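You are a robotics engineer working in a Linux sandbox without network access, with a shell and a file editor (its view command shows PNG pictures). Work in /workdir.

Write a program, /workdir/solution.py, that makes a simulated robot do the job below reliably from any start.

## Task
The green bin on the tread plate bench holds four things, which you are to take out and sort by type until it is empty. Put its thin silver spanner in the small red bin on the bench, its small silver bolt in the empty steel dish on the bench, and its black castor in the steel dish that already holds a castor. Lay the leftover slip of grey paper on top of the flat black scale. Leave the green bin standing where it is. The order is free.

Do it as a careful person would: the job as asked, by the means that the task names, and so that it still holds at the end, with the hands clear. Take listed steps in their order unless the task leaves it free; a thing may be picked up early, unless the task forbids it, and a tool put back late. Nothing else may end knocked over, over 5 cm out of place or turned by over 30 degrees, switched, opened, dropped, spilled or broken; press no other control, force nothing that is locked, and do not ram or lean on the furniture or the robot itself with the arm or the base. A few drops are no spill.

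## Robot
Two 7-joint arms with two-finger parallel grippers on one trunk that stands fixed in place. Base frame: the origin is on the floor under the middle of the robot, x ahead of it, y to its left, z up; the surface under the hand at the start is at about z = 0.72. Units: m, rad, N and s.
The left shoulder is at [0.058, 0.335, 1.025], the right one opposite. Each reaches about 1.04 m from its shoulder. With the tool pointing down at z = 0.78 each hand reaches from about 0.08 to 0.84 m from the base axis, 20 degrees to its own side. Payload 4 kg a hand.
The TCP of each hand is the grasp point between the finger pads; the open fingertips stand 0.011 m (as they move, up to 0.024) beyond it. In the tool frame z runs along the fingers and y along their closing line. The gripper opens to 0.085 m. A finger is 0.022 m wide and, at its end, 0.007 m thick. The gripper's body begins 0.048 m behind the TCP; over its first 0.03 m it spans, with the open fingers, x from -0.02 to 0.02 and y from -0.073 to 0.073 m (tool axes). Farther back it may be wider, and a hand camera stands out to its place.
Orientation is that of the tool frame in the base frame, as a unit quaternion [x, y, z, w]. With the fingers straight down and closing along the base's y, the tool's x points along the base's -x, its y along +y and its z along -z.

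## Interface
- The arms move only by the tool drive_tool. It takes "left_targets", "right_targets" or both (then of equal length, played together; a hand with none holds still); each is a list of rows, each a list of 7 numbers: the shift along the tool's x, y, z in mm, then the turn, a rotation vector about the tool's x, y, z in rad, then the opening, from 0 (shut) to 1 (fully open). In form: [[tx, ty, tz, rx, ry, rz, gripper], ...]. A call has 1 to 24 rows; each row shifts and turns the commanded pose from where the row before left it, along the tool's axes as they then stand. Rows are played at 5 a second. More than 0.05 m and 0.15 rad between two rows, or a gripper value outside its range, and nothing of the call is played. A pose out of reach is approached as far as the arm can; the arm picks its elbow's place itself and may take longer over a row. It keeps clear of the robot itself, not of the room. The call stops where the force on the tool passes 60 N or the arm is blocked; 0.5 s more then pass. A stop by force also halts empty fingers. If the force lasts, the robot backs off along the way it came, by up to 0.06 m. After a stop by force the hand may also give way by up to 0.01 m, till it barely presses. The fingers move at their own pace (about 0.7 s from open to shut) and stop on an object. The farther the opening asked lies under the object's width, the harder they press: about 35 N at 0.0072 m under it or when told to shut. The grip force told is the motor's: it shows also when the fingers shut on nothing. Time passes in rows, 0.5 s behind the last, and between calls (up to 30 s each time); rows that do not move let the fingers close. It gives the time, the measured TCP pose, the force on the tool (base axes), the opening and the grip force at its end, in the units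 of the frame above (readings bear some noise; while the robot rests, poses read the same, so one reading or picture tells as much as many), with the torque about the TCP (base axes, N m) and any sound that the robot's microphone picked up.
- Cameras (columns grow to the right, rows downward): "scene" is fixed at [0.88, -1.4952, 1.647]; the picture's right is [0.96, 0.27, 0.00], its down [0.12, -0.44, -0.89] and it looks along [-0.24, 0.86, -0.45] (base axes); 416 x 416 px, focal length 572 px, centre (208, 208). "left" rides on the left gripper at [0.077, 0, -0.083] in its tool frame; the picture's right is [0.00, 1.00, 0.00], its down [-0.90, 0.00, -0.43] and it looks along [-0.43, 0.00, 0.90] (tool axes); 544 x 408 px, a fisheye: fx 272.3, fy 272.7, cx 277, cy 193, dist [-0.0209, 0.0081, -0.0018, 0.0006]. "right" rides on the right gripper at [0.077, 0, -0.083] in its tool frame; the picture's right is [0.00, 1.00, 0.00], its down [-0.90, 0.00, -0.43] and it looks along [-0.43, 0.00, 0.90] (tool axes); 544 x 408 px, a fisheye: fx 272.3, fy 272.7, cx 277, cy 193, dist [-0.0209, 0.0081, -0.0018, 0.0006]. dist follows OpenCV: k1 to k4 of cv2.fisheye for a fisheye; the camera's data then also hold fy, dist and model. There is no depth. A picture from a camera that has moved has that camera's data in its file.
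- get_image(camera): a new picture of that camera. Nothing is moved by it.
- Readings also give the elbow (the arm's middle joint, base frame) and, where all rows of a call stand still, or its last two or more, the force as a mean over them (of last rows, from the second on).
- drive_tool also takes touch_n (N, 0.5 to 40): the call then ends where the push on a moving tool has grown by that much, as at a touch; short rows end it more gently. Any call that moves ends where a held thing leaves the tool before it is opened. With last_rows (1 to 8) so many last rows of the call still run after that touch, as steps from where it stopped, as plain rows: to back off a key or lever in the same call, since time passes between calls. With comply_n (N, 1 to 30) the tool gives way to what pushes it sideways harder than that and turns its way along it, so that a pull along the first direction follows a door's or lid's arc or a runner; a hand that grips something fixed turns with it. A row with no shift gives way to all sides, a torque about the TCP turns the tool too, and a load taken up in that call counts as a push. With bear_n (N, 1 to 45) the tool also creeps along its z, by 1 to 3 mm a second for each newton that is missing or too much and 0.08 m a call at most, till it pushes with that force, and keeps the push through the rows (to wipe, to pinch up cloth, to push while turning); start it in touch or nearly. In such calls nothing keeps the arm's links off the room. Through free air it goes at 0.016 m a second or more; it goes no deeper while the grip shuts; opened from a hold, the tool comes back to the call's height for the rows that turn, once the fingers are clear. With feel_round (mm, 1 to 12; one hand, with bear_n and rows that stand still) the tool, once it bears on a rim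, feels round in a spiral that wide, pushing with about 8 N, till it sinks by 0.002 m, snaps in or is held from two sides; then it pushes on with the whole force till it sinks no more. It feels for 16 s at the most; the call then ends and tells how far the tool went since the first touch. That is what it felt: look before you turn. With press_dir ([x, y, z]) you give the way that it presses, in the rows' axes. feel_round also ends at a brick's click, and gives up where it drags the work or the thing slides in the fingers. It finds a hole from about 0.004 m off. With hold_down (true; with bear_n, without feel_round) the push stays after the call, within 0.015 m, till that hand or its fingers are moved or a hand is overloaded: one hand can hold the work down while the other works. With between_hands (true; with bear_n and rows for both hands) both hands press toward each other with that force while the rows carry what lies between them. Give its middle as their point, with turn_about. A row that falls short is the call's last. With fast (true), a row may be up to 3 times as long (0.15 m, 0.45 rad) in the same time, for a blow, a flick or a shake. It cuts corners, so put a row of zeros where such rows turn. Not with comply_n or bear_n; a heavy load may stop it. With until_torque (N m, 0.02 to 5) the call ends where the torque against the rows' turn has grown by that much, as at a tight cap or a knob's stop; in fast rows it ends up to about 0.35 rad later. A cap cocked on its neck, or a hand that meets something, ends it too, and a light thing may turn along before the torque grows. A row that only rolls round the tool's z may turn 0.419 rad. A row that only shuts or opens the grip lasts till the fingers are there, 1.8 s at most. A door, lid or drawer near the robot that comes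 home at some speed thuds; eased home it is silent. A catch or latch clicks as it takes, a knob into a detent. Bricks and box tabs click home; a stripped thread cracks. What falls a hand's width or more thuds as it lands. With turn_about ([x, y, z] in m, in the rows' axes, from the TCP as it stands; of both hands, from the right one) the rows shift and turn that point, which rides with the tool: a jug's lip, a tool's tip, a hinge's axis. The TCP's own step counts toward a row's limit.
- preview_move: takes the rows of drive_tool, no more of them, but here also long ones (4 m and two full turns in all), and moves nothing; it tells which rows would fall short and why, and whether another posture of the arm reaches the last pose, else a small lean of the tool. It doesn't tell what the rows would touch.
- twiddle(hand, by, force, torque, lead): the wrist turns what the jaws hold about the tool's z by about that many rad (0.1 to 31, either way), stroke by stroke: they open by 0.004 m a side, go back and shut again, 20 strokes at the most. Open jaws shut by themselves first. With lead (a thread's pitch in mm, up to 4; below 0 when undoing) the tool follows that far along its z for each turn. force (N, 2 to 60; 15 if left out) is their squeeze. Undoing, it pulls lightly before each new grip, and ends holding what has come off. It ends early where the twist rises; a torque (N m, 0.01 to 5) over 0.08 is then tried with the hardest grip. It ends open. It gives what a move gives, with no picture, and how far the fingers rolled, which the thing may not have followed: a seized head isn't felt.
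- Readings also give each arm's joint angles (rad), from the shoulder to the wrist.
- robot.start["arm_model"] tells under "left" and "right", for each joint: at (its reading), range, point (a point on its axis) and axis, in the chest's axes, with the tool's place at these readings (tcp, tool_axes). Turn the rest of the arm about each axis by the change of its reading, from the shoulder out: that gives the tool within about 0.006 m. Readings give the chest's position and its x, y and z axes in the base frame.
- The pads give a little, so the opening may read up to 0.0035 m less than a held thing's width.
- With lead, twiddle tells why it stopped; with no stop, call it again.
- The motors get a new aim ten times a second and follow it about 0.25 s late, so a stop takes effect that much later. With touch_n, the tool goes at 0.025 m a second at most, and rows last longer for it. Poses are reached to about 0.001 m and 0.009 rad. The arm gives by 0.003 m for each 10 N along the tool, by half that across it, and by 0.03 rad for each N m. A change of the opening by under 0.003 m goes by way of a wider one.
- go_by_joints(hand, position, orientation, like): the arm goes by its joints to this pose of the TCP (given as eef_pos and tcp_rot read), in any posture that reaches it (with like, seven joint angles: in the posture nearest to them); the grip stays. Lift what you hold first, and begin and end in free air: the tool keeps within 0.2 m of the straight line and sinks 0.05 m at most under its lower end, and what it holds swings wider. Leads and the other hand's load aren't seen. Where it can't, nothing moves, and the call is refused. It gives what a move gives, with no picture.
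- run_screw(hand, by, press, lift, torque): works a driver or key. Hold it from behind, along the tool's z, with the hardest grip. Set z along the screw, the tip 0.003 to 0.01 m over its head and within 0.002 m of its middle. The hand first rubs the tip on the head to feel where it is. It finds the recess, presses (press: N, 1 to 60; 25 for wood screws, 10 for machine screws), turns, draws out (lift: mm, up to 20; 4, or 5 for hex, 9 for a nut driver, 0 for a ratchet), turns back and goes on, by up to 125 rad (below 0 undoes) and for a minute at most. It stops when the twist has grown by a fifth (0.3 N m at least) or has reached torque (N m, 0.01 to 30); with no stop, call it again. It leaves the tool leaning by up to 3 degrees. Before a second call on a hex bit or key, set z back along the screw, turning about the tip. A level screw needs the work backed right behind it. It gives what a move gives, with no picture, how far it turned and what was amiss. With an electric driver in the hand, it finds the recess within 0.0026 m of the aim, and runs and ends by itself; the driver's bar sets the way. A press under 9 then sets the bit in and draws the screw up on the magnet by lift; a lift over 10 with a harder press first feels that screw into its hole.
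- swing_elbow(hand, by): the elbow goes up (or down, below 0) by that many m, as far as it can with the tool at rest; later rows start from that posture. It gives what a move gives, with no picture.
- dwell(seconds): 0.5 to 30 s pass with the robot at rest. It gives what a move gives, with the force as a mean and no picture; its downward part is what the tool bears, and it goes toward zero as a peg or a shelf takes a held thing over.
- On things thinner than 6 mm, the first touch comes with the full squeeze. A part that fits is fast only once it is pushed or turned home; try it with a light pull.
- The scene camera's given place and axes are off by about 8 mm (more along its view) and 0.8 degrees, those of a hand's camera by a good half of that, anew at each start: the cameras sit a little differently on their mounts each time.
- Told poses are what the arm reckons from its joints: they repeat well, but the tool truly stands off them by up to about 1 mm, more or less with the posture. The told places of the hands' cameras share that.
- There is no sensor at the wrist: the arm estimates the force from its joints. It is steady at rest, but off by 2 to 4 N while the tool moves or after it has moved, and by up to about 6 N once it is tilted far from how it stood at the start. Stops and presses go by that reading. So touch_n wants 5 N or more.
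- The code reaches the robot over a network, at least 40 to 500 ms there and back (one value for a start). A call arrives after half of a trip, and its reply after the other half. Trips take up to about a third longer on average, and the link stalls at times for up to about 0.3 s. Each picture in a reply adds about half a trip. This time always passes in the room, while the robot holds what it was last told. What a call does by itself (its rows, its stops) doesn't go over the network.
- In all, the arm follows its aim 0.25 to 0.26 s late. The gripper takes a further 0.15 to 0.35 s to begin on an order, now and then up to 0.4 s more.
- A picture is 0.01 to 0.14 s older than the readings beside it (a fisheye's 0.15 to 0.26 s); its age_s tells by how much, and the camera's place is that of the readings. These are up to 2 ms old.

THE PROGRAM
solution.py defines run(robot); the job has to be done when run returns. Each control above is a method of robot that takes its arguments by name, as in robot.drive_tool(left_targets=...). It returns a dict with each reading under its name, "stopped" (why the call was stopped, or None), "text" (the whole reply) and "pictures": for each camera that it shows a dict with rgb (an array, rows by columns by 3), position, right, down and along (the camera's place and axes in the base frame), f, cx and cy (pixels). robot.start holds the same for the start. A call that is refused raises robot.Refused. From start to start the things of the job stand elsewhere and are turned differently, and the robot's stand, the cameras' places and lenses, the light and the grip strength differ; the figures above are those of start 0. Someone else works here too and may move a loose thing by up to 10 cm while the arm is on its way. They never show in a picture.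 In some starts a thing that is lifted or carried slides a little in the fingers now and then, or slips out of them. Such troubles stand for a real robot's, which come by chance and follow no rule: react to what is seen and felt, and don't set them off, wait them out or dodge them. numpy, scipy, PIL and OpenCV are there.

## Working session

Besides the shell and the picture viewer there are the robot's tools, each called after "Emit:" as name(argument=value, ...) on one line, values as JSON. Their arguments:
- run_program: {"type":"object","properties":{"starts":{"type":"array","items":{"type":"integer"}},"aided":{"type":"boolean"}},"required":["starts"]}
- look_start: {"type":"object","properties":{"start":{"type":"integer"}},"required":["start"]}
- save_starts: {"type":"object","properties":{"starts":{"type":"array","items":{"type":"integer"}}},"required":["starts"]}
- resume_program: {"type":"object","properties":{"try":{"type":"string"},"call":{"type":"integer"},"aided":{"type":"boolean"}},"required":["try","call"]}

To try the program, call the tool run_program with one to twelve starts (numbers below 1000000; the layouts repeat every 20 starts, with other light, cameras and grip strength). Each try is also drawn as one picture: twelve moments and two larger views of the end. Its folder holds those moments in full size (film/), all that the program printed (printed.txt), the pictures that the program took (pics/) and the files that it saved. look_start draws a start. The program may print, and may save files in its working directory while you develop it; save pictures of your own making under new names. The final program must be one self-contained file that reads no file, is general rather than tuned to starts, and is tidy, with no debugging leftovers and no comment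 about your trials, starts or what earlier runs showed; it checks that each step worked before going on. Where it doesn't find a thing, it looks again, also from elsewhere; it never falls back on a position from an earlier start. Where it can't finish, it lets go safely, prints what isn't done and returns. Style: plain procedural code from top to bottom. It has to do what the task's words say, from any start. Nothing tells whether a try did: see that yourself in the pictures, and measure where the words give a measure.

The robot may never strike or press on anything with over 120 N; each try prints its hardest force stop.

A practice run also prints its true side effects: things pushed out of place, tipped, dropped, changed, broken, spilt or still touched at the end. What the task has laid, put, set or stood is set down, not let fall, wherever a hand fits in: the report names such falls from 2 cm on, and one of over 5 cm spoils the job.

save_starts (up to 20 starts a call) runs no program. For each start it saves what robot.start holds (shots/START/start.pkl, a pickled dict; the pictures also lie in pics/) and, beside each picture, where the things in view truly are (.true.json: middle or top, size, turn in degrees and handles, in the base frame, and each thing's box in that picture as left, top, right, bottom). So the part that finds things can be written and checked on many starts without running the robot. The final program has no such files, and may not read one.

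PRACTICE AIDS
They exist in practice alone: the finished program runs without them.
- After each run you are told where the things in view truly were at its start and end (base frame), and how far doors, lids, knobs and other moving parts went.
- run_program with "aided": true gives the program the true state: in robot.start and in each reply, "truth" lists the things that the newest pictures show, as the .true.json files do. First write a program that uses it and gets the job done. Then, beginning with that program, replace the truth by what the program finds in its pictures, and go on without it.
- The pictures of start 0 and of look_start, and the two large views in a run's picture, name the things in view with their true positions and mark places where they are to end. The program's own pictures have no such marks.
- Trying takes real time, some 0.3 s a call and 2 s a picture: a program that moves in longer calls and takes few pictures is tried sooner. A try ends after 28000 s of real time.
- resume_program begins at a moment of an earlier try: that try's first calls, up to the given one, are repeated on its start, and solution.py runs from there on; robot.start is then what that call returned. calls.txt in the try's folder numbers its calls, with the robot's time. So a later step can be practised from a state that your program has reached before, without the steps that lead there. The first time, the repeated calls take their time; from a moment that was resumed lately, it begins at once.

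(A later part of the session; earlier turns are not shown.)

Emit:
run_program(starts=[1,4], aided=true)

```text
start 1: the program ran to its end; ended at 1179 s after 485 calls; force stops 0; side effects: none; picture: runs/009_start1/film.png
truly, at the start (base frame, m): bare castor middle [0.526, 0.051, 0.726], turned -89.0 degrees; steel parts dish middle [0.8, 0.32, 0.741], turned -90.0 degrees; spanner middle [0.6, 0.025, 0.728], turned -90.0 degrees; small red spares bin middle [0.581, -0.409, 0.77], turned -31.0 degrees; steel parts dish middle [0.584, -0.187, 0.741], turned -78.0 degrees; paper scrap middle [0.555, 0.14, 0.724], its own corners [[0.563, 0.21, 0.724], [0.489, 0.116, 0.724], [0.548, 0.069, 0.724], [0.622, 0.164, 0.724]], 100% lying open; kitchen scale middle [0.551, 0.43, 0.729], turned -161.0 degrees; large green spares bin middle [0.555, 0.07, 0.79], turned 0.0 degrees; bare castor wheel middle [0.526, 0.037, 0.765], turned to -0.5 degrees (shut 0.0, open 360.0); bare castor fork middle [0.526, 0.046, 0.746], turned to -1.3 degrees (shut 0.0, open 360.0)
truly, at the end (base frame, m): bare castor middle [0.77, 0.321, 0.736], turned 89.0 degrees; steel parts dish middle [0.8, 0.32, 0.741], turned -90.0 degrees; spanner middle [0.587, 0.024, 0.728], turned -83.0 degrees; small red spares bin middle [0.581, -0.409, 0.77], turned -31.0 degrees; castor bolt middle [0.582, -0.188, 0.738], turned -98.0 degrees; steel parts dish middle [0.584, -0.187, 0.741], turned -78.0 degrees; paper scrap middle [0.584, 0.072, 0.738], its own corners [[0.649, 0.058, 0.739], [0.572, 0.132, 0.735], [0.535, 0.08, 0.766], [0.598, 0.006, 0.735]], 88% lying open; kitchen scale middle [0.551, 0.43, 0.729], turned -161.0 degrees; bagged castor middle [0.75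, -0.422, 0.745], turned 90.0 degrees
truly, parts that move: bare castor wheel turns from 0 (shut) to 360 (open) degrees: -0.5 at the start, -0.8 to -0.5 on the way, -0.6 at the end; bare castor fork turns from 0 (shut) to 360 (open) degrees: -1.3 at the start, -3.4 to -1.3 on the way, -2.8 at the end; kitchen scale tare button slides from 0 (shut) to 2 (open) mm: -0 at the start, -0 to -0 on the way, -0 at the end; far brake castor wheel turns from 0 (shut) to 360 (open) degrees: 0.1 at the start, -3.8 to 0.2 on the way, -3.8 at the end; far brake castor fork turns from 0 (shut) to 360 (open) degrees: -12.6 at the start, -12.9 to -8.5 on the way, -8.5 at the end; far brake castor pedal turns from 0 (shut) to 24 (open) degrees: -0 at the start, -0 to -0 on the way, -0 at the end; castor wheel turns from 0 (shut) to 360 (open) degrees: -0.1 at the start, -0.4 to -0 on the way, -0.1 at the end; castor wheel turns from 0 (shut) to 360 (open) degrees: -0.4 at the start, -0.4 to -0.4 on the way, -0.4 at the end
paper: the scale is not seen
paper: the scale is not seen
paper: it is no longer where it was seen
paper: it is no longer where it was seen
paper: it is no longer where it was seen
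paper: it is no longer where it was seen
paper: the scale is not seen
paper: it is no longer where it was seen
paper: it is no longer where it was seen
paper: it is no longer where it was seen
paper: it is no longer where it was seen
paper: it is no longer where it was seen
spanner: it is no longer where it was seen
spanner: it is no longer where it was seen
spanner: it is no longer where it was seen
spanner: it is no longer where it was seen
not done: paper, spanner

start 4: the program ran to its end; ended at 621 s after 231 calls; force stops 0; side effects: none; picture: runs/009_start4/film.png
truly, at the start (base frame, m): bare castor middle [0.476, 0.051, 0.726], turned -89.0 degrees; steel parts dish middle [0.75, 0.32, 0.741], turned -90.0 degrees; spanner middle [0.55, 0.025, 0.728], turned -90.0 degrees; small red spares bin middle [0.504, -0.413, 0.77], turned -100.0 degrees; steel parts dish middle [0.52, -0.17, 0.741], turned -90.0 degrees; paper scrap middle [0.505, 0.14, 0.724], its own corners [[0.513, 0.21, 0.724], [0.439, 0.116, 0.724], [0.498, 0.069, 0.724], [0.572, 0.164, 0.724]], 100% lying open; kitchen scale middle [0.504, 0.402, 0.729], turned 118.0 degrees; kitchen scale tare button middle [0.554, 0.491, 0.739], slid to -0.0 (shut 0.0, open 0.002); far brake castor wheel middle [0.747, 0.306, 0.775], turned to 0.1 degrees (shut 0.0, open 360.0); bare castor wheel middle [0.476, 0.037, 0.765], turned to -0.5 degrees (shut 0.0, open 360.0); far brake castor fork middle [0.749, 0.315, 0.756], turned to -12.6 degrees (shut 0.0, open 360.0); far brake castor pedal middle [0.743, 0.286, 0.746], turned to -0.0 degrees (shut 0.0, open 24.0); far brake castor middle [0.75, 0.32, 0.736], turned -90.0 degrees; bare castor fork middle [0.476, 0.046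, 0.746], turned to -1.3 degrees (shut 0.0, open 360.0); large green spares bin middle [0.505, 0.07, 0.79], turned 0.0 degrees; bagged castor middle [0.71, -0.045, 0.745], turned -5.0 degrees
truly, at the end (base frame, m): bare castor middle [0.72, 0.319, 0.736], turned 93.0 degrees; steel parts dish middle [0.75, 0.32, 0.741], turned -90.0 degrees; spanner middle [0.499, -0.414, 0.728], turned 171.0 degrees; small red spares bin middle [0.504, -0.413, 0.77], turned -100.0 degrees; castor bolt middle [0.522, -0.173, 0.738], turned -88.0 degrees; steel parts dish middle [0.52, -0.17, 0.741], turned -90.0 degrees; paper scrap middle [0.503, 0.401, 0.74], its own corners [[0.535, 0.461, 0.738], [0.439, 0.409, 0.738], [0.475, 0.343, 0.738], [0.571, 0.394, 0.738]], 99% lying open; kitchen scale middle [0.504, 0.402, 0.729], turned 118.0 degrees; kitchen scale tare button middle [0.554, 0.491, 0.739], slid to -0.0 (shut 0.0, open 0.002); bagged castor middle [0.7, -0.422, 0.745], turned 90.0 degrees; bare castor wheel middle [0.72, 0.333, 0.775], turned to -0.3 degrees (shut 0.0, open 360.0); full polythene bag middle [0.713, -0.418, 0.74]; castor fork middle [0.719, -0.417, 0.74], turned to -1.5 degrees (shut 0.0, open 360.0); castor wheel middle [0.696, -0.317, 0.736], turned to -0.4 degrees (shut 0.0, open 360.0); bare castor fork middle [0.72, 0.324, 0.756], turned to -5.6 degrees (shut 0.0, open 360.0); castor fork middle [0.714, -0.308, 0.74], turned to -2.6 degrees (shut 0.0, open 360.0)
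truly, parts that move: kitchen scale tare button slides from 0 (shut) to 2 (open) mm: -0 at the start, -0 to -0 on the way, -0 at the end; far brake castor wheel turns from 0 (shut) to 360 (open) degrees: 0.1 at the start, 0 to 0.1 on the way, 0.1 at the end; bare castor wheel turns from 0 (shut) to 360 (open) degrees: -0.5 at the start, -0.5 to -0.3 on the way, -0.3 at the end; far brake castor fork turns from 0 (shut) to 360 (open) degrees: -12.6 at the start, -13 to -12.2 on the way, -12.2 at the end; far brake castor pedal turns from 0 (shut) to 24 (open) degrees: -0 at the start, -0 to -0 on the way, -0 at the end; bare castor fork turns from 0 (shut) to 360 (open) degrees: -1.3 at the start, -5.8 to -1.3 on the way, -5.6 at the end; castor fork turns from 0 (shut) to 360 (open) degrees: -1.5 at the start, -1.5 to -1.5 on the way, -1.5 at the end; castor wheel turns from 0 (shut) to 360 (open) degrees: -0.4 at the start, -0.4 to -0.4 on the way, -0.4 at the end
all four things are sorted
```

```bash
cd /workdir
grep -v '    fit' runs/009_start1/log.txt | cut -c1-190 | sed -n '1,62p'
```

```text
  42.3 calibrate left <0,1,2,3,4,5> -> True [-1.3941 -3.3248 -1.0916 10.3655 -7.4845  2.3643]
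  54.1 find_fixture green bin <0,1,2,3,4,5> -> ([0.5549 0.0701 0.72   6.2857 0.     0.    ], 0.8327) 
  54.1 has_castor <0,1,2,3,4,5> [0.8005 0.3195 0.72   0.     0.     0.    ] -> True 
  54.1 find_fixture castor dish <0,1,2,3,4,5> -> ([0.8005 0.3195 0.72   0.     0.     0.    ], 0.6288) 
  54.1 display_glow <0,1,2,3,4,5> [0.5508 0.4309 0.72   3.476  0.     0.    ] -> 3.422 
  54.1 find_fixture scale <0,1,2,3,4,5> -> ([0.5508 0.4309 0.72   3.476  0.     0.    ], 0.569) 
  54.1 find_fixture red bin <0,1,2,3,4,5> -> None 
  54.1 has_castor <0,1,2,3,4,5> [0.8005 0.3195 0.72   0.     0.     0.    ] -> True 
  54.1 find_fixture empty dish <0,1,2,3,4,5> -> None 
  85.3 calibrate right <6,7,8,9,10,11> -> True [-0.9207 -1.7005  4.0186 -2.4583  9.8705 -2.4955]
  95.0 find_fixture green bin <6,7,8,9,10,11> -> ([0.5547 0.0713 0.72   0.001  0.     0.    ], 0.8111) 
  95.0 has_castor <6,7,8,9,10,11> [ 0.5841 -0.1859  0.72    0.      0.      0.    ] -> False 
  95.0 find_fixture castor dish <6,7,8,9,10,11> -> None 
  95.0 find_fixture scale <6,7,8,9,10,11> -> None 
  95.0 find_fixture red bin <6,7,8,9,10,11> -> ([ 0.5812 -0.4077  0.72    5.7498  0.      0.    ], 0.8207) 
  95.0 has_castor <6,7,8,9,10,11> [ 0.5841 -0.1859  0.72    0.      0.      0.    ] -> False 
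  95.0 find_fixture empty dish <6,7,8,9,10,11> -> ([ 0.5841 -0.1859  0.72    0.      0.      0.    ], 0.7301) 
 110.2 find_fixture castor dish <12,13,14> -> ([0.7985 0.3208 0.72   0.     0.     0.    ], 0.5555) 
 110.2 find_other_castor <12,13,14> -> [0.8    0.3198 0.734  4.4974 0.     0.2132] 
 110.2 plan_grasp castor {position=[0.7956 0.3064 0.7845] opening=0.054 side=0 width=0.036 yaw/lean=[-102.   -1.   -3.]}
 121.0 take left {position=[0.7956 0.3064 0.7845] opening=0.054 side=0 width=0.036 yaw/lean=[-102.   -1.   -3.]} -> None tcp [0.7952 0.3065 0.7853] gap 0.0295
 129.9 let_go left 0.011 -> None tcp [0.8181 0.3078 0.921 ] gap 0.0400
 144.6 find_fixture castor dish <15,16,17> -> ([0.7986 0.3198 0.72   0.     0.     0.    ], 0.5998) 
 144.6 find_other_castor <15,16,17> -> [ 0.8224  0.3205  0.734  10.8137  0.     -1.3891] 
 144.6 plan_grasp castor {position=[0.8171 0.3072 0.7844] opening=0.054 side=0 width=0.036 yaw/lean=[-100.   -1.   -7.]}
 155.4 take left {position=[0.8171 0.3072 0.7844] opening=0.054 side=0 width=0.036 yaw/lean=[-100.   -1.   -7.]} -> None tcp [0.8178 0.3067 0.7862] gap 0.0295
 164.4 let_go left 0.011 -> None tcp [0.8182 0.3063 0.9211] gap 0.0400
 179.2 find_fixture castor dish <18,19,20> -> ([0.7986 0.3198 0.72   0.     0.     0.    ], 0.6034) 
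 179.2 find_other_castor <18,19,20> -> [ 0.8221  0.3205  0.734  10.814   0.     -1.4003] 
 179.2 plan_grasp castor {position=[0.8149 0.3076 0.7841] opening=0.054 side=0 width=0.036 yaw/lean=[-100.   -2.  -11.]}
 190.4 take left {position=[0.8149 0.3076 0.7841] opening=0.054 side=0 width=0.036 yaw/lean=[-100.   -2.  -11.]} -> None tcp [0.8149 0.3079 0.7868] gap 0.0295
 199.0 let_go left 0.011 -> None tcp [0.8192 0.3066 0.92  ] gap 0.0413
 213.8 find_fixture castor dish <21,22,23> -> ([0.7986 0.3199 0.72   0.     0.     0.    ], 0.6012) 
 213.8 find_other_castor <21,22,23> -> [0.824  0.3208 0.734  4.5228 0.     0.125 ] 
 213.8 plan_grasp castor {position=[0.8168 0.3079 0.7841] opening=0.054 side=0 width=0.036 yaw/lean=[-101.   -2.  -11.]}
 245.1 find_fixture castor dish <24,25,26> -> ([0.7986 0.32   0.72   0.     0.     0.    ], 0.5792) 
 260.9 find_fixture green bin <30,31,32> -> None 
 260.9 locate castor <30,31,32> -> (castor, [0.5255 0.0512 0.724  4.7044 0.     0.0071]) 
 260.9 plan_grasp castor {position=[0.5301 0.0372 0.7741] opening=0.054 side=0 width=0.036 yaw/lean=[90.  0. 11.]}
 280.5 take left {position=[0.5301 0.0372 0.7741] opening=0.054 side=0 width=0.036 yaw/lean=[90.  0. 11.]} -> None tcp [0.5312 0.0366 0.7773] gap 0.0300
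 290.2 find_fixture castor dish <34> -> ([0.7985 0.3199 0.72   0.     0.     0.    ], 0.585) 
 303.6 let_go left 0.011 -> None tcp [0.7714 0.3354 0.9199] gap 0.0413
 303.6 deliver left castor -> None tcp [0.7714 0.3354 0.9199] gap 0.0413
 318.5 locate castor <35,36,37> -> (castor, [ 0.7722  0.3209  0.734   7.8286  0.     -0.0028]) 
 318.5 sort_out castor -> True 
 358.2 display_glow <38,39,40> [0.5503 0.4307 0.72   3.4778 0.     0.    ] -> 3.326 
 358.2 find_fixture scale <38,39,40> -> ([0.5503 0.4307 0.72   3.4778 0.     0.    ], 0.5141) 
 374.6 find_fixture green bin <44,45,46> -> None 
 374.6 locate paper <44,45,46> -> (paper, [0.5555 0.1395 0.724  0.8896 0.     0.    ]) 
 374.6 plan_grasp paper {position=[0.5367 0.1162 0.7488] opening=0.018 side=0 width=0 yaw/lean=[141.   0.  -0.]}
 388.8 touch_down left 0.01592 -> True tcp [0.537  0.1163 0.7493] gap 0.0180
 393.8 take left {position=[0.5367 0.1162 0.7488] opening=0.018 side=0 width=0 yaw/lean=[141.   0.  -0.]} -> None tcp [0.5385 0.1152 0.7487] gap 0.0016
 400.1 find_fixture scale <48> -> None 
 412.9 find_fixture scale <49,50,51> -> None 
 412.9 deliver RAISED RuntimeError('the scale is not seen') tcp [0.5496 0.4303 0.9997] gap 0.0016
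 434.9 touch_down left 0.235 -> True tcp [0.5538 0.0705 0.7493] gap 0.0016
 439.6 let_go left 0.012 -> None tcp [0.554  0.0712 0.9202] gap 0.0137
 449.4 find_fixture green bin <52,53,54> -> None 
 449.4 locate paper <52,53,54> -> (paper, [ 0.5927  0.0688  0.724  -0.0459  0.      0.    ]) 
 449.4 plan_grasp paper {position=[0.5628 0.0702 0.7488] opening=0.018 side=0 width=0 yaw/lean=[87.  0. -0.]}
 464.9 touch_down left 0.01592 -> True tcp [0.5625 0.0694 0.7491] gap 0.0180
 469.8 take left {position=[0.5628 0.0702 0.7488] opening=0.018 side=0 width=0 yaw/lean=[87.  0. -0.]} -> None tcp [0.5633 0.0686 0.749 ] gap 0.0016
```

```bash
cd /workdir; wc -l src/*.py; cat src/a_head.py src/b_shapes.py src/c_camera.py
```

```text
   41 src/a_head.py
  103 src/b_shapes.py
  142 src/c_camera.py
  208 src/d_match.py
  142 src/e_move.py
  138 src/f_find.py
  177 src/g_grasp.py
  127 src/h_job.py
   50 src/z_debug.py
 1128 total
"""Empty the green bin: castor to the other castor, paper to the scale, spanner to the red bin,
bolt to the empty dish.

The hand cameras are first calibrated on the tread plate. Everything is then found by fitting its
shape to pictures taken from several sides. Each thing is picked, carried, set down by touch and
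looked for again where it belongs; what is missed, moved or dropped is found anew and retried.
Lengths are in metres and angles in radians, in the base frame unless said otherwise.
"""
from itertools import product

import cv2
import numpy as np
from scipy.optimize import least_squares, minimize
from scipy.spatial.transform import Rotation

BENCH = 0.72
WALL = 0.004
# Half width, half length, height, where the side walls begin to slope, height of the front.
BIN_SIZE = {"green bin": (0.1, 0.15, 0.14, -0.085, 0.063), "red bin": (0.065, 0.1, 0.1, -0.04, 0.045)}
DISH_RADIUS, DISH_HEIGHT, DISH_FLOOR, DISH_FLOOR_RADIUS = 0.075, 0.042, 0.014, 0.06
SCALE_HEIGHT = 0.018
AXLE, WHEEL_TRAIL = 0.041, 0.014
CASTOR_OFFSET = 0.029  # from the middle of a dish that two castors share

TARGET = {"castor": "castor dish", "paper": "scale", "spanner": "red bin", "bolt": "empty dish"}
FIXTURES = ("green bin", *TARGET.values())
ATTEMPTS = 12

SIDE = {"left": 1, "right": -1}
SHOULDER = {hand: np.array([0.058, 0.335 * side, 1.025]) for hand, side in SIDE.items()}
ARM_REACH, HAND_LENGTH = 0.728, 0.3015  # shoulder to wrist, wrist to TCP
WRIST_RANGE = 2.5
WIDE_OPEN = 0.085
CLEAR_HEIGHT = BENCH + 0.2  # a TCP this high takes the empty hand over everything
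UP = np.array([0.0, 0.0, 1.0])

STATE = {}  # the robot and its latest reading
MOUNT = {}  # for each hand, its camera's true shift and turn on the mount
OPENING = {}  # for each hand, the opening asked of it
HELD = {}  # for each hand that holds something, the finger gap below which it is lost
WORLD = {}  # poses of the bins, the dishes, the scale and the other castor


# ---------------------------------------------------------------- shapes
# A shape is a list of convex parts, each given by its corner points. A pose is
# (x, y, z, yaw, pitch, swivel), with z at the thing's underside.

def wrap(angle):
    return (angle + np.pi) % (2 * np.pi) - np.pi


def turn(vector):
    return Rotation.from_rotvec(vector).as_matrix()


def direction(angle):
    return np.array([np.cos(angle), np.sin(angle), 0.0])


def pose_axes(pose):
    cy, sy, cp, sp = np.cos(pose[3]), np.sin(pose[3]), np.cos(pose[4]), np.sin(pose[4])
    return np.array([[cy * cp, -sy, cy * sp], [sy * cp, cy, sy * sp], [-sp, 0, cp]])


def placed(points, pose):
    return pose[:3] + np.asarray(points) @ pose_axes(pose).T


def block(xs, ys, zs):
    return np.array([(x, y, z) for x in xs for y in ys for z in zs], float)


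def ring(radius, z, x=0.0, y=0.0, count=16):
    return np.array([[x, y, z] + radius * direction(a) for a in np.arange(count) * 2 * np.pi / count])


def bin_shape(size):
    """The hull of a parts bin; its low front faces its own -y."""
    wide, long, high, shoulder, front = size
    return [np.vstack([block((-wide, wide), (-long, long), (0, front)),
                       block((-wide - WALL, wide + WALL), (shoulder, long), (high - 0.004, high))])]


PLATE = block((-0.025, 0.025), (-0.025, 0.025), (0, 0.004))
WHEEL = np.vstack([ring(radius, 0)[:, [0, 2, 1]] + [WHEEL_TRAIL, side, AXLE]
                   for radius, side in ((0.0215, -0.0095), (0.0248, -0.004), (0.0248, 0.004), (0.0215, 0.0095))])
FORK = np.vstack([ring(0.018, 0.014, count=10), block((0.008, 0.02), (-0.012, 0.012), (AXLE,))])
SHAPES = {
    "green bin": bin_shape(BIN_SIZE["green bin"]),
    "red bin": bin_shape(BIN_SIZE["red bin"]),
    "castor": [PLATE, FORK, WHEEL],
    "fallen castor": [block((-0.034, -0.03), (-0.025, 0.025), (0, 0.05)),
                      np.vstack([ring(0.025, z, x=0.008) for z in (0.008, 0.03)])],
    "spanner": [ring(0.0105, 0.005, x=-0.075), ring(0.0135, 0.005, x=0.069),
                np.vstack([block((-0.07,), (-0.005, 0.005), (0.003, 0.007)),
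                           block((0.065,), (-0.0075, 0.0075), (0.003, 0.007))])],
    "bolt": [block((-0.008, 0.008), (-0.003, 0.003), (0.003, 0.006))],
    "paper": [block((-0.06, 0.06), (-0.0375, 0.0375), (0.0005,))],
}


def parts_at(name, pose):
    """The parts of a thing at a pose; a castor's plate swivels under its fork."""
    swivelled = np.array([*pose[:3], pose[3] + pose[5], 0])
    return [placed(part, swivelled if part is PLATE else pose) for part in SHAPES[name]]


def outline(corners, step=0.002):
    """Points along a closed polygon, each with the direction of its edge."""
    points, angles = [], []
    for a, b in zip(corners, np.roll(corners, -1, 0)):
        count = max(1, round(np.linalg.norm(b - a) / step))
        points += [a + (b - a) * (k + 0.5) / count for k in range(count)]
        angles += [np.arctan2(b[1] - a[1], b[0] - a[0])] * count
    return np.column_stack([points, angles])


def rectangle(half_x, half_y, z, y=0.0):
    return block((-half_x, half_x), (y - half_y, y + half_y), (z,))[[0, 1, 3, 2]]


OUTLINES = {
    "dish": outline(ring(DISH_RADIUS - 0.001, DISH_HEIGHT, count=96), 0.005),
    "scale": np.vstack([outline(rectangle(0.084, 0.108, SCALE_HEIGHT), 0.006),
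                        outline(rectangle(0.0305, 0.0125, SCALE_HEIGHT, y=-0.0855), 0.0015)]),
}


def bin_walls(name):
    wide, long, high, shoulder, front = BIN_SIZE[name]
    edge = outline(rectangle(wide - WALL / 2, long - WALL / 2, 0), 0.005)[:, :2]
    tops = np.interp(edge[:, 1], (-long, shoulder), (front, high))
    return np.vstack([np.column_stack([edge, tops * share]) for share in np.linspace(0.05, 1, 16)])


DISH_WALL = np.vstack([ring(DISH_FLOOR_RADIUS + 0.002 + 0.011 * k, DISH_FLOOR + (DISH_HEIGHT - DISH_FLOOR) * k,
                            count=90) for k in np.linspace(0.2, 1, 5)])
SOLIDS = {
    "green bin": bin_walls("green bin"),
    "red bin": bin_walls("red bin"),
    "castor dish": DISH_WALL,
    "empty dish": DISH_WALL,
    "other castor": np.vstack([WHEEL, FORK, block((WHEEL_TRAIL,), (-0.015, 0.015), (AXLE,))]),
}


# ---------------------------------------------------------------- cameras

def fingertip(width):
    """How far the fingertips stand beyond the TCP at an opening; they move on an arc."""
    return np.sqrt(0.05715 ** 2 - (width / 2 - 0.005) ** 2) - 0.0321


def gripper_boxes(width):
    """The hand as boxes in the tool frame: rows of low x, y, z and high x, y, z."""
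    tip, inner = fingertip(width), width / 2
    knuckle = 0.0625 + 0.0105 * np.sqrt(width / WIDE_OPEN)
    wide = min(inner + 0.037, knuckle)
    return np.array([
        [-0.011, inner, tip - 0.040, 0.011, inner + 0.012, tip],
        [-0.011, -inner - 0.012, tip - 0.040, 0.011, -inner, tip],
        [-0.020, inner, tip - 0.065, 0.020, wide, tip - 0.040],
        [-0.020, -wide, tip - 0.065, 0.020, -inner, tip - 0.040],
        [-0.020, -knuckle, -0.095, 0.020, knuckle, tip - 0.065],
        [-0.038, -0.038, -0.150, 0.038, 0.038, -0.088],
        [-0.055, -0.020, -0.120, -0.037, 0.020, -0.075],
        [0.038, -0.022, -0.150, 0.100, 0.022, -0.078],
        [-0.050, -0.050, -0.300, 0.092, 0.050, -0.150]])


def camera_pose(view, mount=None):
    """Place and axes of a view's camera, corrected for how it sits on its mount."""
    mount = MOUNT[view["hand"]] if mount is None else mount
    axes = view["axes"]
    return view["position"] + axes @ mount[:3], axes @ Rotation.from_rotvec(mount[3:6]).as_matrix()


def project(view, points, mount=None):
    """Pixels (column, row) of points of the base frame."""
    origin, axes = camera_pose(view, mount)
    local = (np.asarray(points) - origin) @ axes
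    radius = np.hypot(local[..., 0], local[..., 1]) + 1e-9
    angle = np.arctan2(radius, local[..., 2])
    bent = angle * np.polyval([*view["dist"][::-1], 1], angle ** 2)
    return local[..., :2] * (bent / radius)[..., None] * view["focal"] + view["centre"]


def on_plane(view, pixels, z, mount=None):
    """The points at height z that these pixels show."""
    origin, axes = camera_pose(view, mount)
    flat = (np.asarray(pixels) - view["centre"]) / view["focal"]
    bent = np.hypot(flat[..., 0], flat[..., 1])[..., None] + 1e-9
    angle = bent
    for _ in range(4):
        angle = bent / np.polyval([*view["dist"][::-1], 1], angle ** 2)
    rays = np.concatenate([flat / bent * np.sin(angle), np.cos(angle)], -1) @ axes.T
    return origin + rays * (z - origin[2]) / rays[..., 2:]


def make_view(hand, picture, tcp, axes, width):
    """A picture with its camera data and a mask of the pixels that the hand leaves clear."""
    view = {"hand": hand, "rgb": np.float32(picture["rgb"]), "position": np.array(picture["position"]),
            "axes": np.array([picture["right"], picture["down"], picture["along"]]).T,
            "focal": np.array([picture["f"], picture["fy"]]),
            "centre": np.array([picture["cx"], picture["cy"]]), "dist": picture["dist"]}
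    rows, columns = np.indices(view["rgb"].shape[:2])
    clear = np.uint8(np.hypot(columns - view["centre"][0], rows - view["centre"][1]) < 280)
    for box in gripper_boxes(width)[:5]:
        corners = np.array(np.meshgrid(*box.reshape(2, 3).T)).reshape(3, -1).T
        cv2.fillConvexPoly(clear, cv2.convexHull(np.int32(project(view, tcp + corners @ axes.T))), 0)
    view["clear"] = np.float32(cv2.erode(clear, np.ones((15, 15), np.uint8)))
    return view


def grid(centre, half, cell):
    """A level square of map cells; rows run along x and columns along y."""
    steps = np.arange(-round(half / cell), round(half / cell) + 1) * cell
    return np.stack(np.meshgrid(centre[0] + steps, centre[1] + steps, indexing="ij"), -1)


def lift(xy, z):
    return np.concatenate([xy, np.broadcast_to(z, xy.shape[:-1])[..., None]], -1)


def sample(image, pixels):
    pixels = np.float32(pixels)
    return cv2.remap(image, pixels[..., 0], pixels[..., 1], cv2.INTER_LINEAR)


def blur(image, sigma):
    return cv2.GaussianBlur(image, (0, 0), sigma)


def rectify(view, image, xy, z):
    """An image of a view as it lies on the level plane at z, and where that plane is in sight."""
    pixels = project(view, lift(xy, z))
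    return sample(image, pixels), sample(view["clear"], pixels) > 0.99


def pixel_grid(view):
    return np.dstack(np.indices(view["clear"].shape)[::-1])


def tread_matches(views, xy, size, search):
    """Pairs of pixels of two views that show the same patch of the bench."""
    maps, matches = [], []
    for view in views:
        grey, seen = rectify(view, view["rgb"].mean(2), xy, BENCH)
        detail = blur(grey, 0.8) - blur(grey, 4)
        maps.append((detail / np.sqrt(blur(detail ** 2, 6) + 4), seen))
    cell, span = xy[1, 0, 0] - xy[0, 0, 0], size + search
    for i, j in zip(*np.triu_indices(len(views), 1)):
        spots, shifts = [], []
        for r in range(span, len(xy) - span, size):
            for c in range(span, len(xy) - span, size):
                patch = np.s_[r - size:r + size + 1, c - size:c + size + 1]
                window = np.s_[r - span:r + span + 1, c - span:c + span + 1]
                if not (maps[i][1][patch].all() and maps[j][1][window].all()):
                    continue
                fit = cv2.matchTemplate(maps[j][0][window], maps[i][0][patch], cv2.TM_CCOEFF_NORMED)
                a, b = np.unravel_index(fit.argmax(), fit.shape)
                if fit[a, b] > 0.55 and 0 < a < 2 * search and 0 < b < 2 * search:
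                    fine = [(t[2] - t[0]) / (4 * t[1] - 2 * t[0] - 2 * t[2])
                            for t in (fit[a - 1:a + 2, b], fit[a, b - 1:b + 2])]
                    spots.append(xy[r, c])
                    shifts.append((np.array([a, b]) - search + fine) * cell)
        if spots:
            matches.append((views[i], project(views[i], lift(np.array(spots), BENCH)),
                            views[j], project(views[j], lift(np.add(spots, shifts), BENCH))))
    return matches


def calibrate(hand, views, centre):
    """Find how a camera sits on its mount: its views of the bench have to agree."""
    xy = grid(centre, 0.24, 0.0015)

    def misfit(mount):
        gaps = [(on_plane(a, pa, BENCH, mount) - on_plane(b, pb, BENCH, mount))[:, :2].ravel()
                for a, pa, b, pb in matches]
        return np.concatenate([*gaps, mount[:3] * 0.08, mount[3:] * 0.05])

    for size, search, scale in ((24, 13, 0.002), (12, 4, 0.0006), (12, 2, 0.0003)):
        matches = tread_matches(views, xy, size, search)
        fit = least_squares(misfit, MOUNT[hand], loss="cauchy", f_scale=scale, x_scale=0.005)
        MOUNT[hand] = fit.x
    return np.sum(np.abs(fit.fun) < 0.0006) > max(300, len(fit.fun) / 2)
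```

```bash
cd /workdir; cat src/d_match.py src/e_move.py
```

```text
# ---------------------------------------------------------------- matching

def ramp(value, low, high):
    return np.float32(np.clip((value - low) / (high - low), 0, 1))


def green(view):
    r, g, b = cv2.split(blur(view["rgb"], 0.8))
    return ramp((g - r) / (g + r + 12), 0.05, 0.15) * ramp(b / (g + 6), 1.4, 1.15)


def red(view):
    r, g, b = cv2.split(blur(view["rgb"], 0.8))
    return ramp((r - g) / (r + g + 12), 0.12, 0.3) * ramp((g - b) / (r + 12), 0.3, 0.18)


def disc(size):
    return cv2.getStructuringElement(cv2.MORPH_ELLIPSE, (size, size))


def matt_grey(view):
    """The picture's grey without its small highlights."""
    return cv2.morphologyEx(blur(view["rgb"], 0.8).mean(2), cv2.MORPH_OPEN, disc(13))


def dark(view):
    return ramp(np.log(matt_grey(view) + 10), np.log(190), np.log(60))


def not_green(view):
    r, g, _ = cv2.split(blur(view["rgb"], 0.8))
    return ramp((g - r) / (g + r + 12), 0.16, 0.07)


def dark_not_green(view):
    grey = matt_grey(view)
    floor = np.percentile(grey[green(view) > 0.5], 85) if np.any(green(view) > 0.5) else 90
    return cv2.morphologyEx(not_green(view), cv2.MORPH_CLOSE, disc(7)) * ramp(grey / floor, 1.4, 1.0)


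def small_blobs(image):
    """An evidence image without its large blobs."""
    _, labels, stats, _ = cv2.connectedComponentsWithStats(np.uint8(image > 0.5))
    large = np.hypot(stats[:, cv2.CC_STAT_WIDTH], stats[:, cv2.CC_STAT_HEIGHT]) > 75
    large[0] = False
    return image * (cv2.dilate(np.uint8(large[labels]), disc(9)) == 0)


def change(before, after):
    """Where a view differs from an earlier one from the same place."""
    pixels = project(before, on_plane(after, pixel_grid(after), BENCH + 0.015))
    old, new = sample(blur(before["rgb"], 1), pixels), blur(after["rgb"], 1)
    seen = (sample(before["clear"], pixels) > 0.99) & (after["clear"] > 0)
    old *= np.median(new[seen] / (old[seen] + 1), axis=0) if seen.any() else 1
    beyond = np.maximum(new - cv2.dilate(old, disc(3)), cv2.erode(old, disc(3)) - new)
    changed = ramp((beyond / (np.minimum(old, new).clip(0, 110) + 40)).max(2), 0.08, 0.2) * seen
    return cv2.morphologyEx(changed, cv2.MORPH_CLOSE, disc(5))


def draw(parts, origin, xy, z):
    """The silhouette of convex parts on a map at height z, as seen from origin."""
    mask = np.zeros(xy.shape[:2], np.uint8)
    for part in parts:
        flat = origin[:2] + (part[:, :2] - origin[:2]) * (z - origin[2]) / (part[:, 2:] - origin[2])
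        cells = (flat - xy[0, 0])[:, ::-1] / (xy[1, 0, 0] - xy[0, 0, 0])
        cv2.fillConvexPoly(mask, cv2.convexHull(np.int32(np.round(cells * 16))), 255, cv2.LINE_8, 4)
    return np.float32(mask) / 255


def contrast(image, seen, sigma):
    """An image less its local mean, where it is seen."""
    seen = np.float32(seen)
    return (image - blur(image * seen, sigma) / (blur(seen, sigma) + 1e-6)) * seen


def contrast_maps(views, evidence, xy, z, sigma):
    """For each view: the camera's place, the contrast of its evidence, and where that counts."""
    maps = []
    for view, image in zip(views, evidence):
        flat, seen = rectify(view, image, xy, z)
        maps.append((camera_pose(view)[0], contrast(flat, seen, sigma / (xy[1, 0, 0] - xy[0, 0, 0])), seen))
    return maps


def peaks(scores, xy, yaws, count, apart):
    """The best (x, y, yaw, score) in a stack of score maps, one map for each yaw."""
    best, found = scores.max(0), []
    for _ in range(count):
        r, c = np.unravel_index(best.argmax(), best.shape)
        found.append((*xy[r, c], yaws[scores[:, r, c].argmax()], best[r, c]))
        best[np.linalg.norm(xy - xy[r, c], axis=-1) < apart] = -np.inf
    return found


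def climb(score, pose, steps):
    """Raise a score by changing those entries of a pose whose step is not zero."""
    free = np.flatnonzero(steps)
    basis = np.diag(steps)[free]
    simplex = np.vstack([np.zeros(len(free)), np.eye(len(free))])
    fit = minimize(lambda v: -score(pose + v @ basis), simplex[0], method="Nelder-Mead",
                   options={"initial_simplex": simplex, "xatol": 0.04, "fatol": np.inf})
    return pose + fit.x @ basis, -fit.fun


def shape_scale(name):
    """Radius of a shape, its middle height, and the map cell and blur that suit it."""
    corners = np.vstack(SHAPES[name])
    radius = np.linalg.norm(corners[:, :2], axis=1).max()
    cell = np.clip(radius / 90, 0.0005, 0.002)
    return radius, corners[:, 2].max() / 2, cell, max(0.004, 7 * cell)


def search_shape(name, views, evidence, centre, half, level, count):
    """Rough poses at which a shape, standing at a level, fits the evidence best."""
    radius, middle, cell, sigma = shape_scale(name)
    xy, z = grid(centre, half, 2 * cell), level + middle
    total = sum(weight for _, weight, _ in contrast_maps(views, evidence, xy, z, 2 * sigma))
    yaws, stamp = np.radians(np.arange(0, 360, 10)), grid((0, 0), radius + 0.004, 2 * cell)
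    scores = np.array([cv2.filter2D(total, -1, draw(parts_at(name, np.array([0, 0, 0, yaw, 0, 0])),
                                                    np.array([0, 0, 10.0]), stamp, 0),
                                    borderType=cv2.BORDER_CONSTANT) for yaw in yaws])
    return [np.array([x, y, level, yaw, 0, 0]) for x, y, yaw, _ in peaks(scores, xy, yaws, count, radius / 2)]


def fit_shape(name, views, evidence, guesses, raised=False):
    """The pose near one of the guesses whose silhouettes fit best, and how well (0 to 1)."""
    radius, middle, cell, sigma = shape_scale(name)
    for coarse in (2.5, 1):
        xy, z = grid(guesses[0], radius + middle + 0.045, cell * coarse), guesses[0][2] + middle
        maps = contrast_maps(views, evidence, xy, z, sigma * coarse)

        def score(pose):
            parts = parts_at(name, pose)
            return sum(np.vdot(draw(parts, origin, xy, z), weight) for origin, weight, _ in maps)

        step, swing = 4 * cell * coarse, 0.1 * coarse
        steps = [step, step, 2 * step * raised, swing, swing * (raised and name == "spanner"),
                 swing * (name == "castor")]
        pose, best = max((climb(score, guess, steps) for guess in guesses), key=lambda fit: fit[1])
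        guesses = [pose]
    masks = [draw(parts_at(name, pose), origin, xy, z) for origin, _, _ in maps]
    ideal = sum(np.vdot(mask, contrast(mask, seen, sigma / cell)) for mask, (_, _, seen) in zip(masks, maps))
    whole = np.vdot(masks[0], masks[0] - blur(masks[0], sigma / cell))
    return pose, best / max(ideal, 0.4 * whole, 1)


def turned(pose, count):
    """A pose, turned to so many directions."""
    return [pose + [0, 0, 0, 2 * np.pi * k / count, 0, 0] for k in range(count)]


def edge_field(views, xy, z):
    """Edge directions on a level plane (as doubled angles), averaged over the views."""
    total, count = 0, 0
    for view in views:
        rgb, seen = rectify(view, np.log(blur(view["rgb"], 0.7) + 20), xy, z)
        slope = cv2.Sobel(rgb, -1, 0, 1) / 8 + 1j * cv2.Sobel(rgb, -1, 1, 0) / 8
        field = -(slope ** 2).sum(2) / ((np.abs(slope) ** 2).sum(2) + 0.003)
        total = total + np.float32(np.dstack([field.real, field.imag]) * seen[..., None])
        count = count + np.float32(seen)
    return total / np.maximum(count, min(1.5, len(views)))[..., None]


def find_outlines(name, views, centre, half, count):
    """The poses (with their quality) at which the edges in the views follow an outline best."""
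    line, cell, turning = OUTLINES[name], 0.0015, name == "scale"
    xy = grid(centre, half + 0.12, cell)
    field = edge_field(views, xy, BENCH + line[0, 2])
    rough, fine = blur(field, 2), blur(field, 1.2)

    def edges(pose):
        angles = 2 * (line[:, 3] + pose[3])
        return placed(line[:, :3], pose)[:, :2], np.column_stack([np.cos(angles), np.sin(angles)])

    def score(pose):
        points, along = edges(pose)
        return np.mean(np.sum(sample(fine, (points - xy[0, 0])[None, :, ::-1] / cell)[0] * along, 1))

    yaws, scores = np.radians(np.arange(0, 360, 4 if turning else 360)), []
    reach = round(np.linalg.norm(line[:, :2], axis=1).max() / cell / 2) + 1
    for yaw in yaws:
        points, along = edges(np.array([0, 0, 0, yaw, 0, 0]))
        stamp = np.zeros((2 * reach + 1, 2 * reach + 1, 2), np.float32)
        np.add.at(stamp, tuple(np.int32(np.round(points / cell / 2) + reach).T), along)
        scores.append(sum(cv2.filter2D(rough[::2, ::2, k], -1, stamp[..., k], borderType=cv2.BORDER_CONSTANT)
                          for k in (0, 1)))
    scores = np.where(np.abs(xy[::2, ::2] - centre[:2]).max(-1) <= half, scores, -np.inf)
    return [climb(score, np.array([x, y, BENCH, yaw, 0, 0]), [cell, cell, 0, 0.02 * turning, 0, 0])
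            for x, y, yaw, _ in peaks(scores, xy[::2, ::2], yaws, count, 0.05)]


def brightness(views, points):
    """The median grey of some points over the views that see them."""
    greys = []
    for view in views:
        grey, seen = rectify(view, view["rgb"].mean(2), points[None, :, :2], points[0, 2])
        greys += list(grey[seen])
    return np.median(greys) if greys else np.nan


def display_glow(views, pose):
    """How many times brighter a scale's display is than the top around it."""
    display = block(np.linspace(-0.026, 0.026, 9), (-0.093, -0.078), (SCALE_HEIGHT,))
    around = outline(rectangle(0.037, 0.018, SCALE_HEIGHT, y=-0.0855), 0.005)[:, :3]
    sides = [brightness(views, placed(side, pose)) for side in np.array_split(around, 6)]
    return brightness(views, placed(display, pose)) / np.sort(sides)[-2]


# ---------------------------------------------------------------- moving
# A step that goes wrong raises RuntimeError; the attempt is then wound up and begun anew.

def tool_pose(hand):
    reading = STATE["reading"]
    return np.array(reading[hand + "_eef_pos"]), Rotation.from_quat(reading[hand + "_tcp_rot"]).as_matrix()


def finger_gap(hand):
    return STATE["reading"][hand + "_finger_gap"]


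def tool_axes(yaw, lean=(0, 0, 0)):
    """The fingers point down and close across the direction yaw; the whole is then leaned."""
    return turn(lean) @ turn(UP * yaw) @ np.diag([-1.0, 1.0, -1.0])


def yaw_and_lean(axes):
    pivot = np.cross(-UP, axes[:, 2])
    size = np.linalg.norm(pivot)
    lean = pivot / max(size, 1e-9) * np.arctan2(size, -axes[2, 2])
    closing = turn(-lean) @ axes[:, 1]
    return np.arctan2(-closing[0], closing[1]), lean


def bearing(hand, point):
    return np.arctan2(point[1] - SHOULDER[hand][1], point[0] - SHOULDER[hand][0])


def wrist_roll(hand, position, axes):
    """How far the last joint stands from the middle of its range in a pose."""
    return wrap(yaw_and_lean(axes)[0] - bearing(hand, position) - np.pi)


def in_reach(hand, position, axes):
    return np.linalg.norm(position - HAND_LENGTH * axes[:, 2] - SHOULDER[hand]) <= ARM_REACH


def reaching(hand, position, axes):
    """The axes, leaned outward as far as the arm needs to get to a position."""
    pivot = direction(bearing(hand, position) - np.pi / 2)
    for angle in np.arange(0, 0.7, 0.01):
        if in_reach(hand, position, turn(pivot * angle) @ axes):
            return turn(pivot * angle) @ axes
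    raise RuntimeError("a place is out of reach")


def row(hand, shift=(0, 0, 0), rotation=(0, 0, 0)):
    return [*(1000 * float(v) for v in shift), *map(float, rotation), float(OPENING[hand] / WIDE_OPEN)]


def rows_to(hand, position, axes, step):
    """Rows along a straight line; the wrist rolls the way round that keeps it in its range."""
    start, now = tool_pose(hand)
    yaw, lean = yaw_and_lean(now)
    by_joint = bearing(hand, start) + np.pi - SIDE[hand] * STATE["reading"][hand + "_joint angles"][6]
    first = np.array([by_joint + wrap(yaw - by_joint), *lean])
    last = np.array([bearing(hand, position) + np.pi + wrist_roll(hand, position, axes), *yaw_and_lean(axes)[1]])
    count = int(max(np.linalg.norm(position - start) / step, np.linalg.norm(last - first) / 0.12)) + 1
    rows = []
    for angles in np.linspace(first, last, count + 1)[1:]:
        then = tool_axes(angles[0], angles[1:])
        rows.append(row(hand, now.T @ (position - start) / count, Rotation.from_matrix(now.T @ then).as_rotvec()))
        now = then
    return rows


def drive(hand, rows, **options):
    """Play rows; returns why they were stopped, or an empty text."""
    for first in range(0, len(rows), 24):
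        STATE["reading"] = STATE["robot"].drive_tool(**{hand + "_targets": rows[first:first + 24]}, **options)
        if hand in HELD and finger_gap(hand) < HELD[hand]:
            del HELD[hand]
            raise RuntimeError("it slipped out of the fingers")
        if STATE["reading"]["stopped"]:
            return STATE["reading"]["stopped"]
    return ""


def move(hand, position, axes, step=0.04, touch=None):
    """Move straight to a pose, or with touch (N) till something is met; returns what is left to go."""
    position = np.asarray(position, float)
    axes = reaching(hand, position, axes)
    for _ in range(2):
        rows = rows_to(hand, position, axes, step)
        stopped = drive(hand, rows, touch_n=touch) if touch else drive(hand, rows + [row(hand)])
        if "left the tool" not in stopped:
            break
    left = np.linalg.norm(position - tool_pose(hand)[0])
    if left > 0.01 and not touch:
        raise RuntimeError("the hand did not get where it was sent")
    return left


def rise(hand, height=CLEAR_HEIGHT, step=0.04):
    position, axes = tool_pose(hand)
    if position[2] < height - 0.003:
        move(hand, (*position[:2], height), axes, step)


def travel(hand, position, axes, step=0.04):
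    """Go to a pose above the things, rising clear of them first."""
    rise(hand, min(position[2], CLEAR_HEIGHT), step)
    move(hand, position, axes, step)


def set_opening(hand, width, rows=1, **options):
    steps = []
    for OPENING[hand] in np.linspace(OPENING[hand], width, rows + 1)[1:]:
        steps.append(row(hand))
    drive(hand, steps, **options)


def park(hand):
    """Take an empty hand to its own side, high up and with the arm in its ordinary posture."""
    rise(hand, BENCH + 0.28)
    position, axes = np.array([0.42, 0.44 * SIDE[hand], BENCH + 0.32]), tool_axes(np.pi)
    try:
        STATE["reading"] = STATE["robot"].go_by_joints(
            hand=hand, position=position.tolist(), orientation=Rotation.from_matrix(axes).as_quat().tolist(),
            like=[0, 0.3, -0.3, 1.5, 0, 1.4, 0])
    except STATE["robot"].Refused:
        move(hand, position, axes)


def look(hand):
    picture = STATE["robot"].get_image(camera=hand)["pictures"][hand]
    return make_view(hand, picture, *tool_pose(hand), finger_gap(hand))


def look_around(hand, spot, z):
    """Three views from above a spot; the camera circles it as the wrist rolls."""
    if hand not in HELD:
        rise(hand)
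        OPENING[hand] = WIDE_OPEN
    position, views = np.array([spot[0], spot[1], z]), []
    for roll in (-1.5, 0, 1.5):
        travel(hand, position, tool_axes(bearing(hand, position) + np.pi + roll))
        views.append(look(hand))
    return views
```

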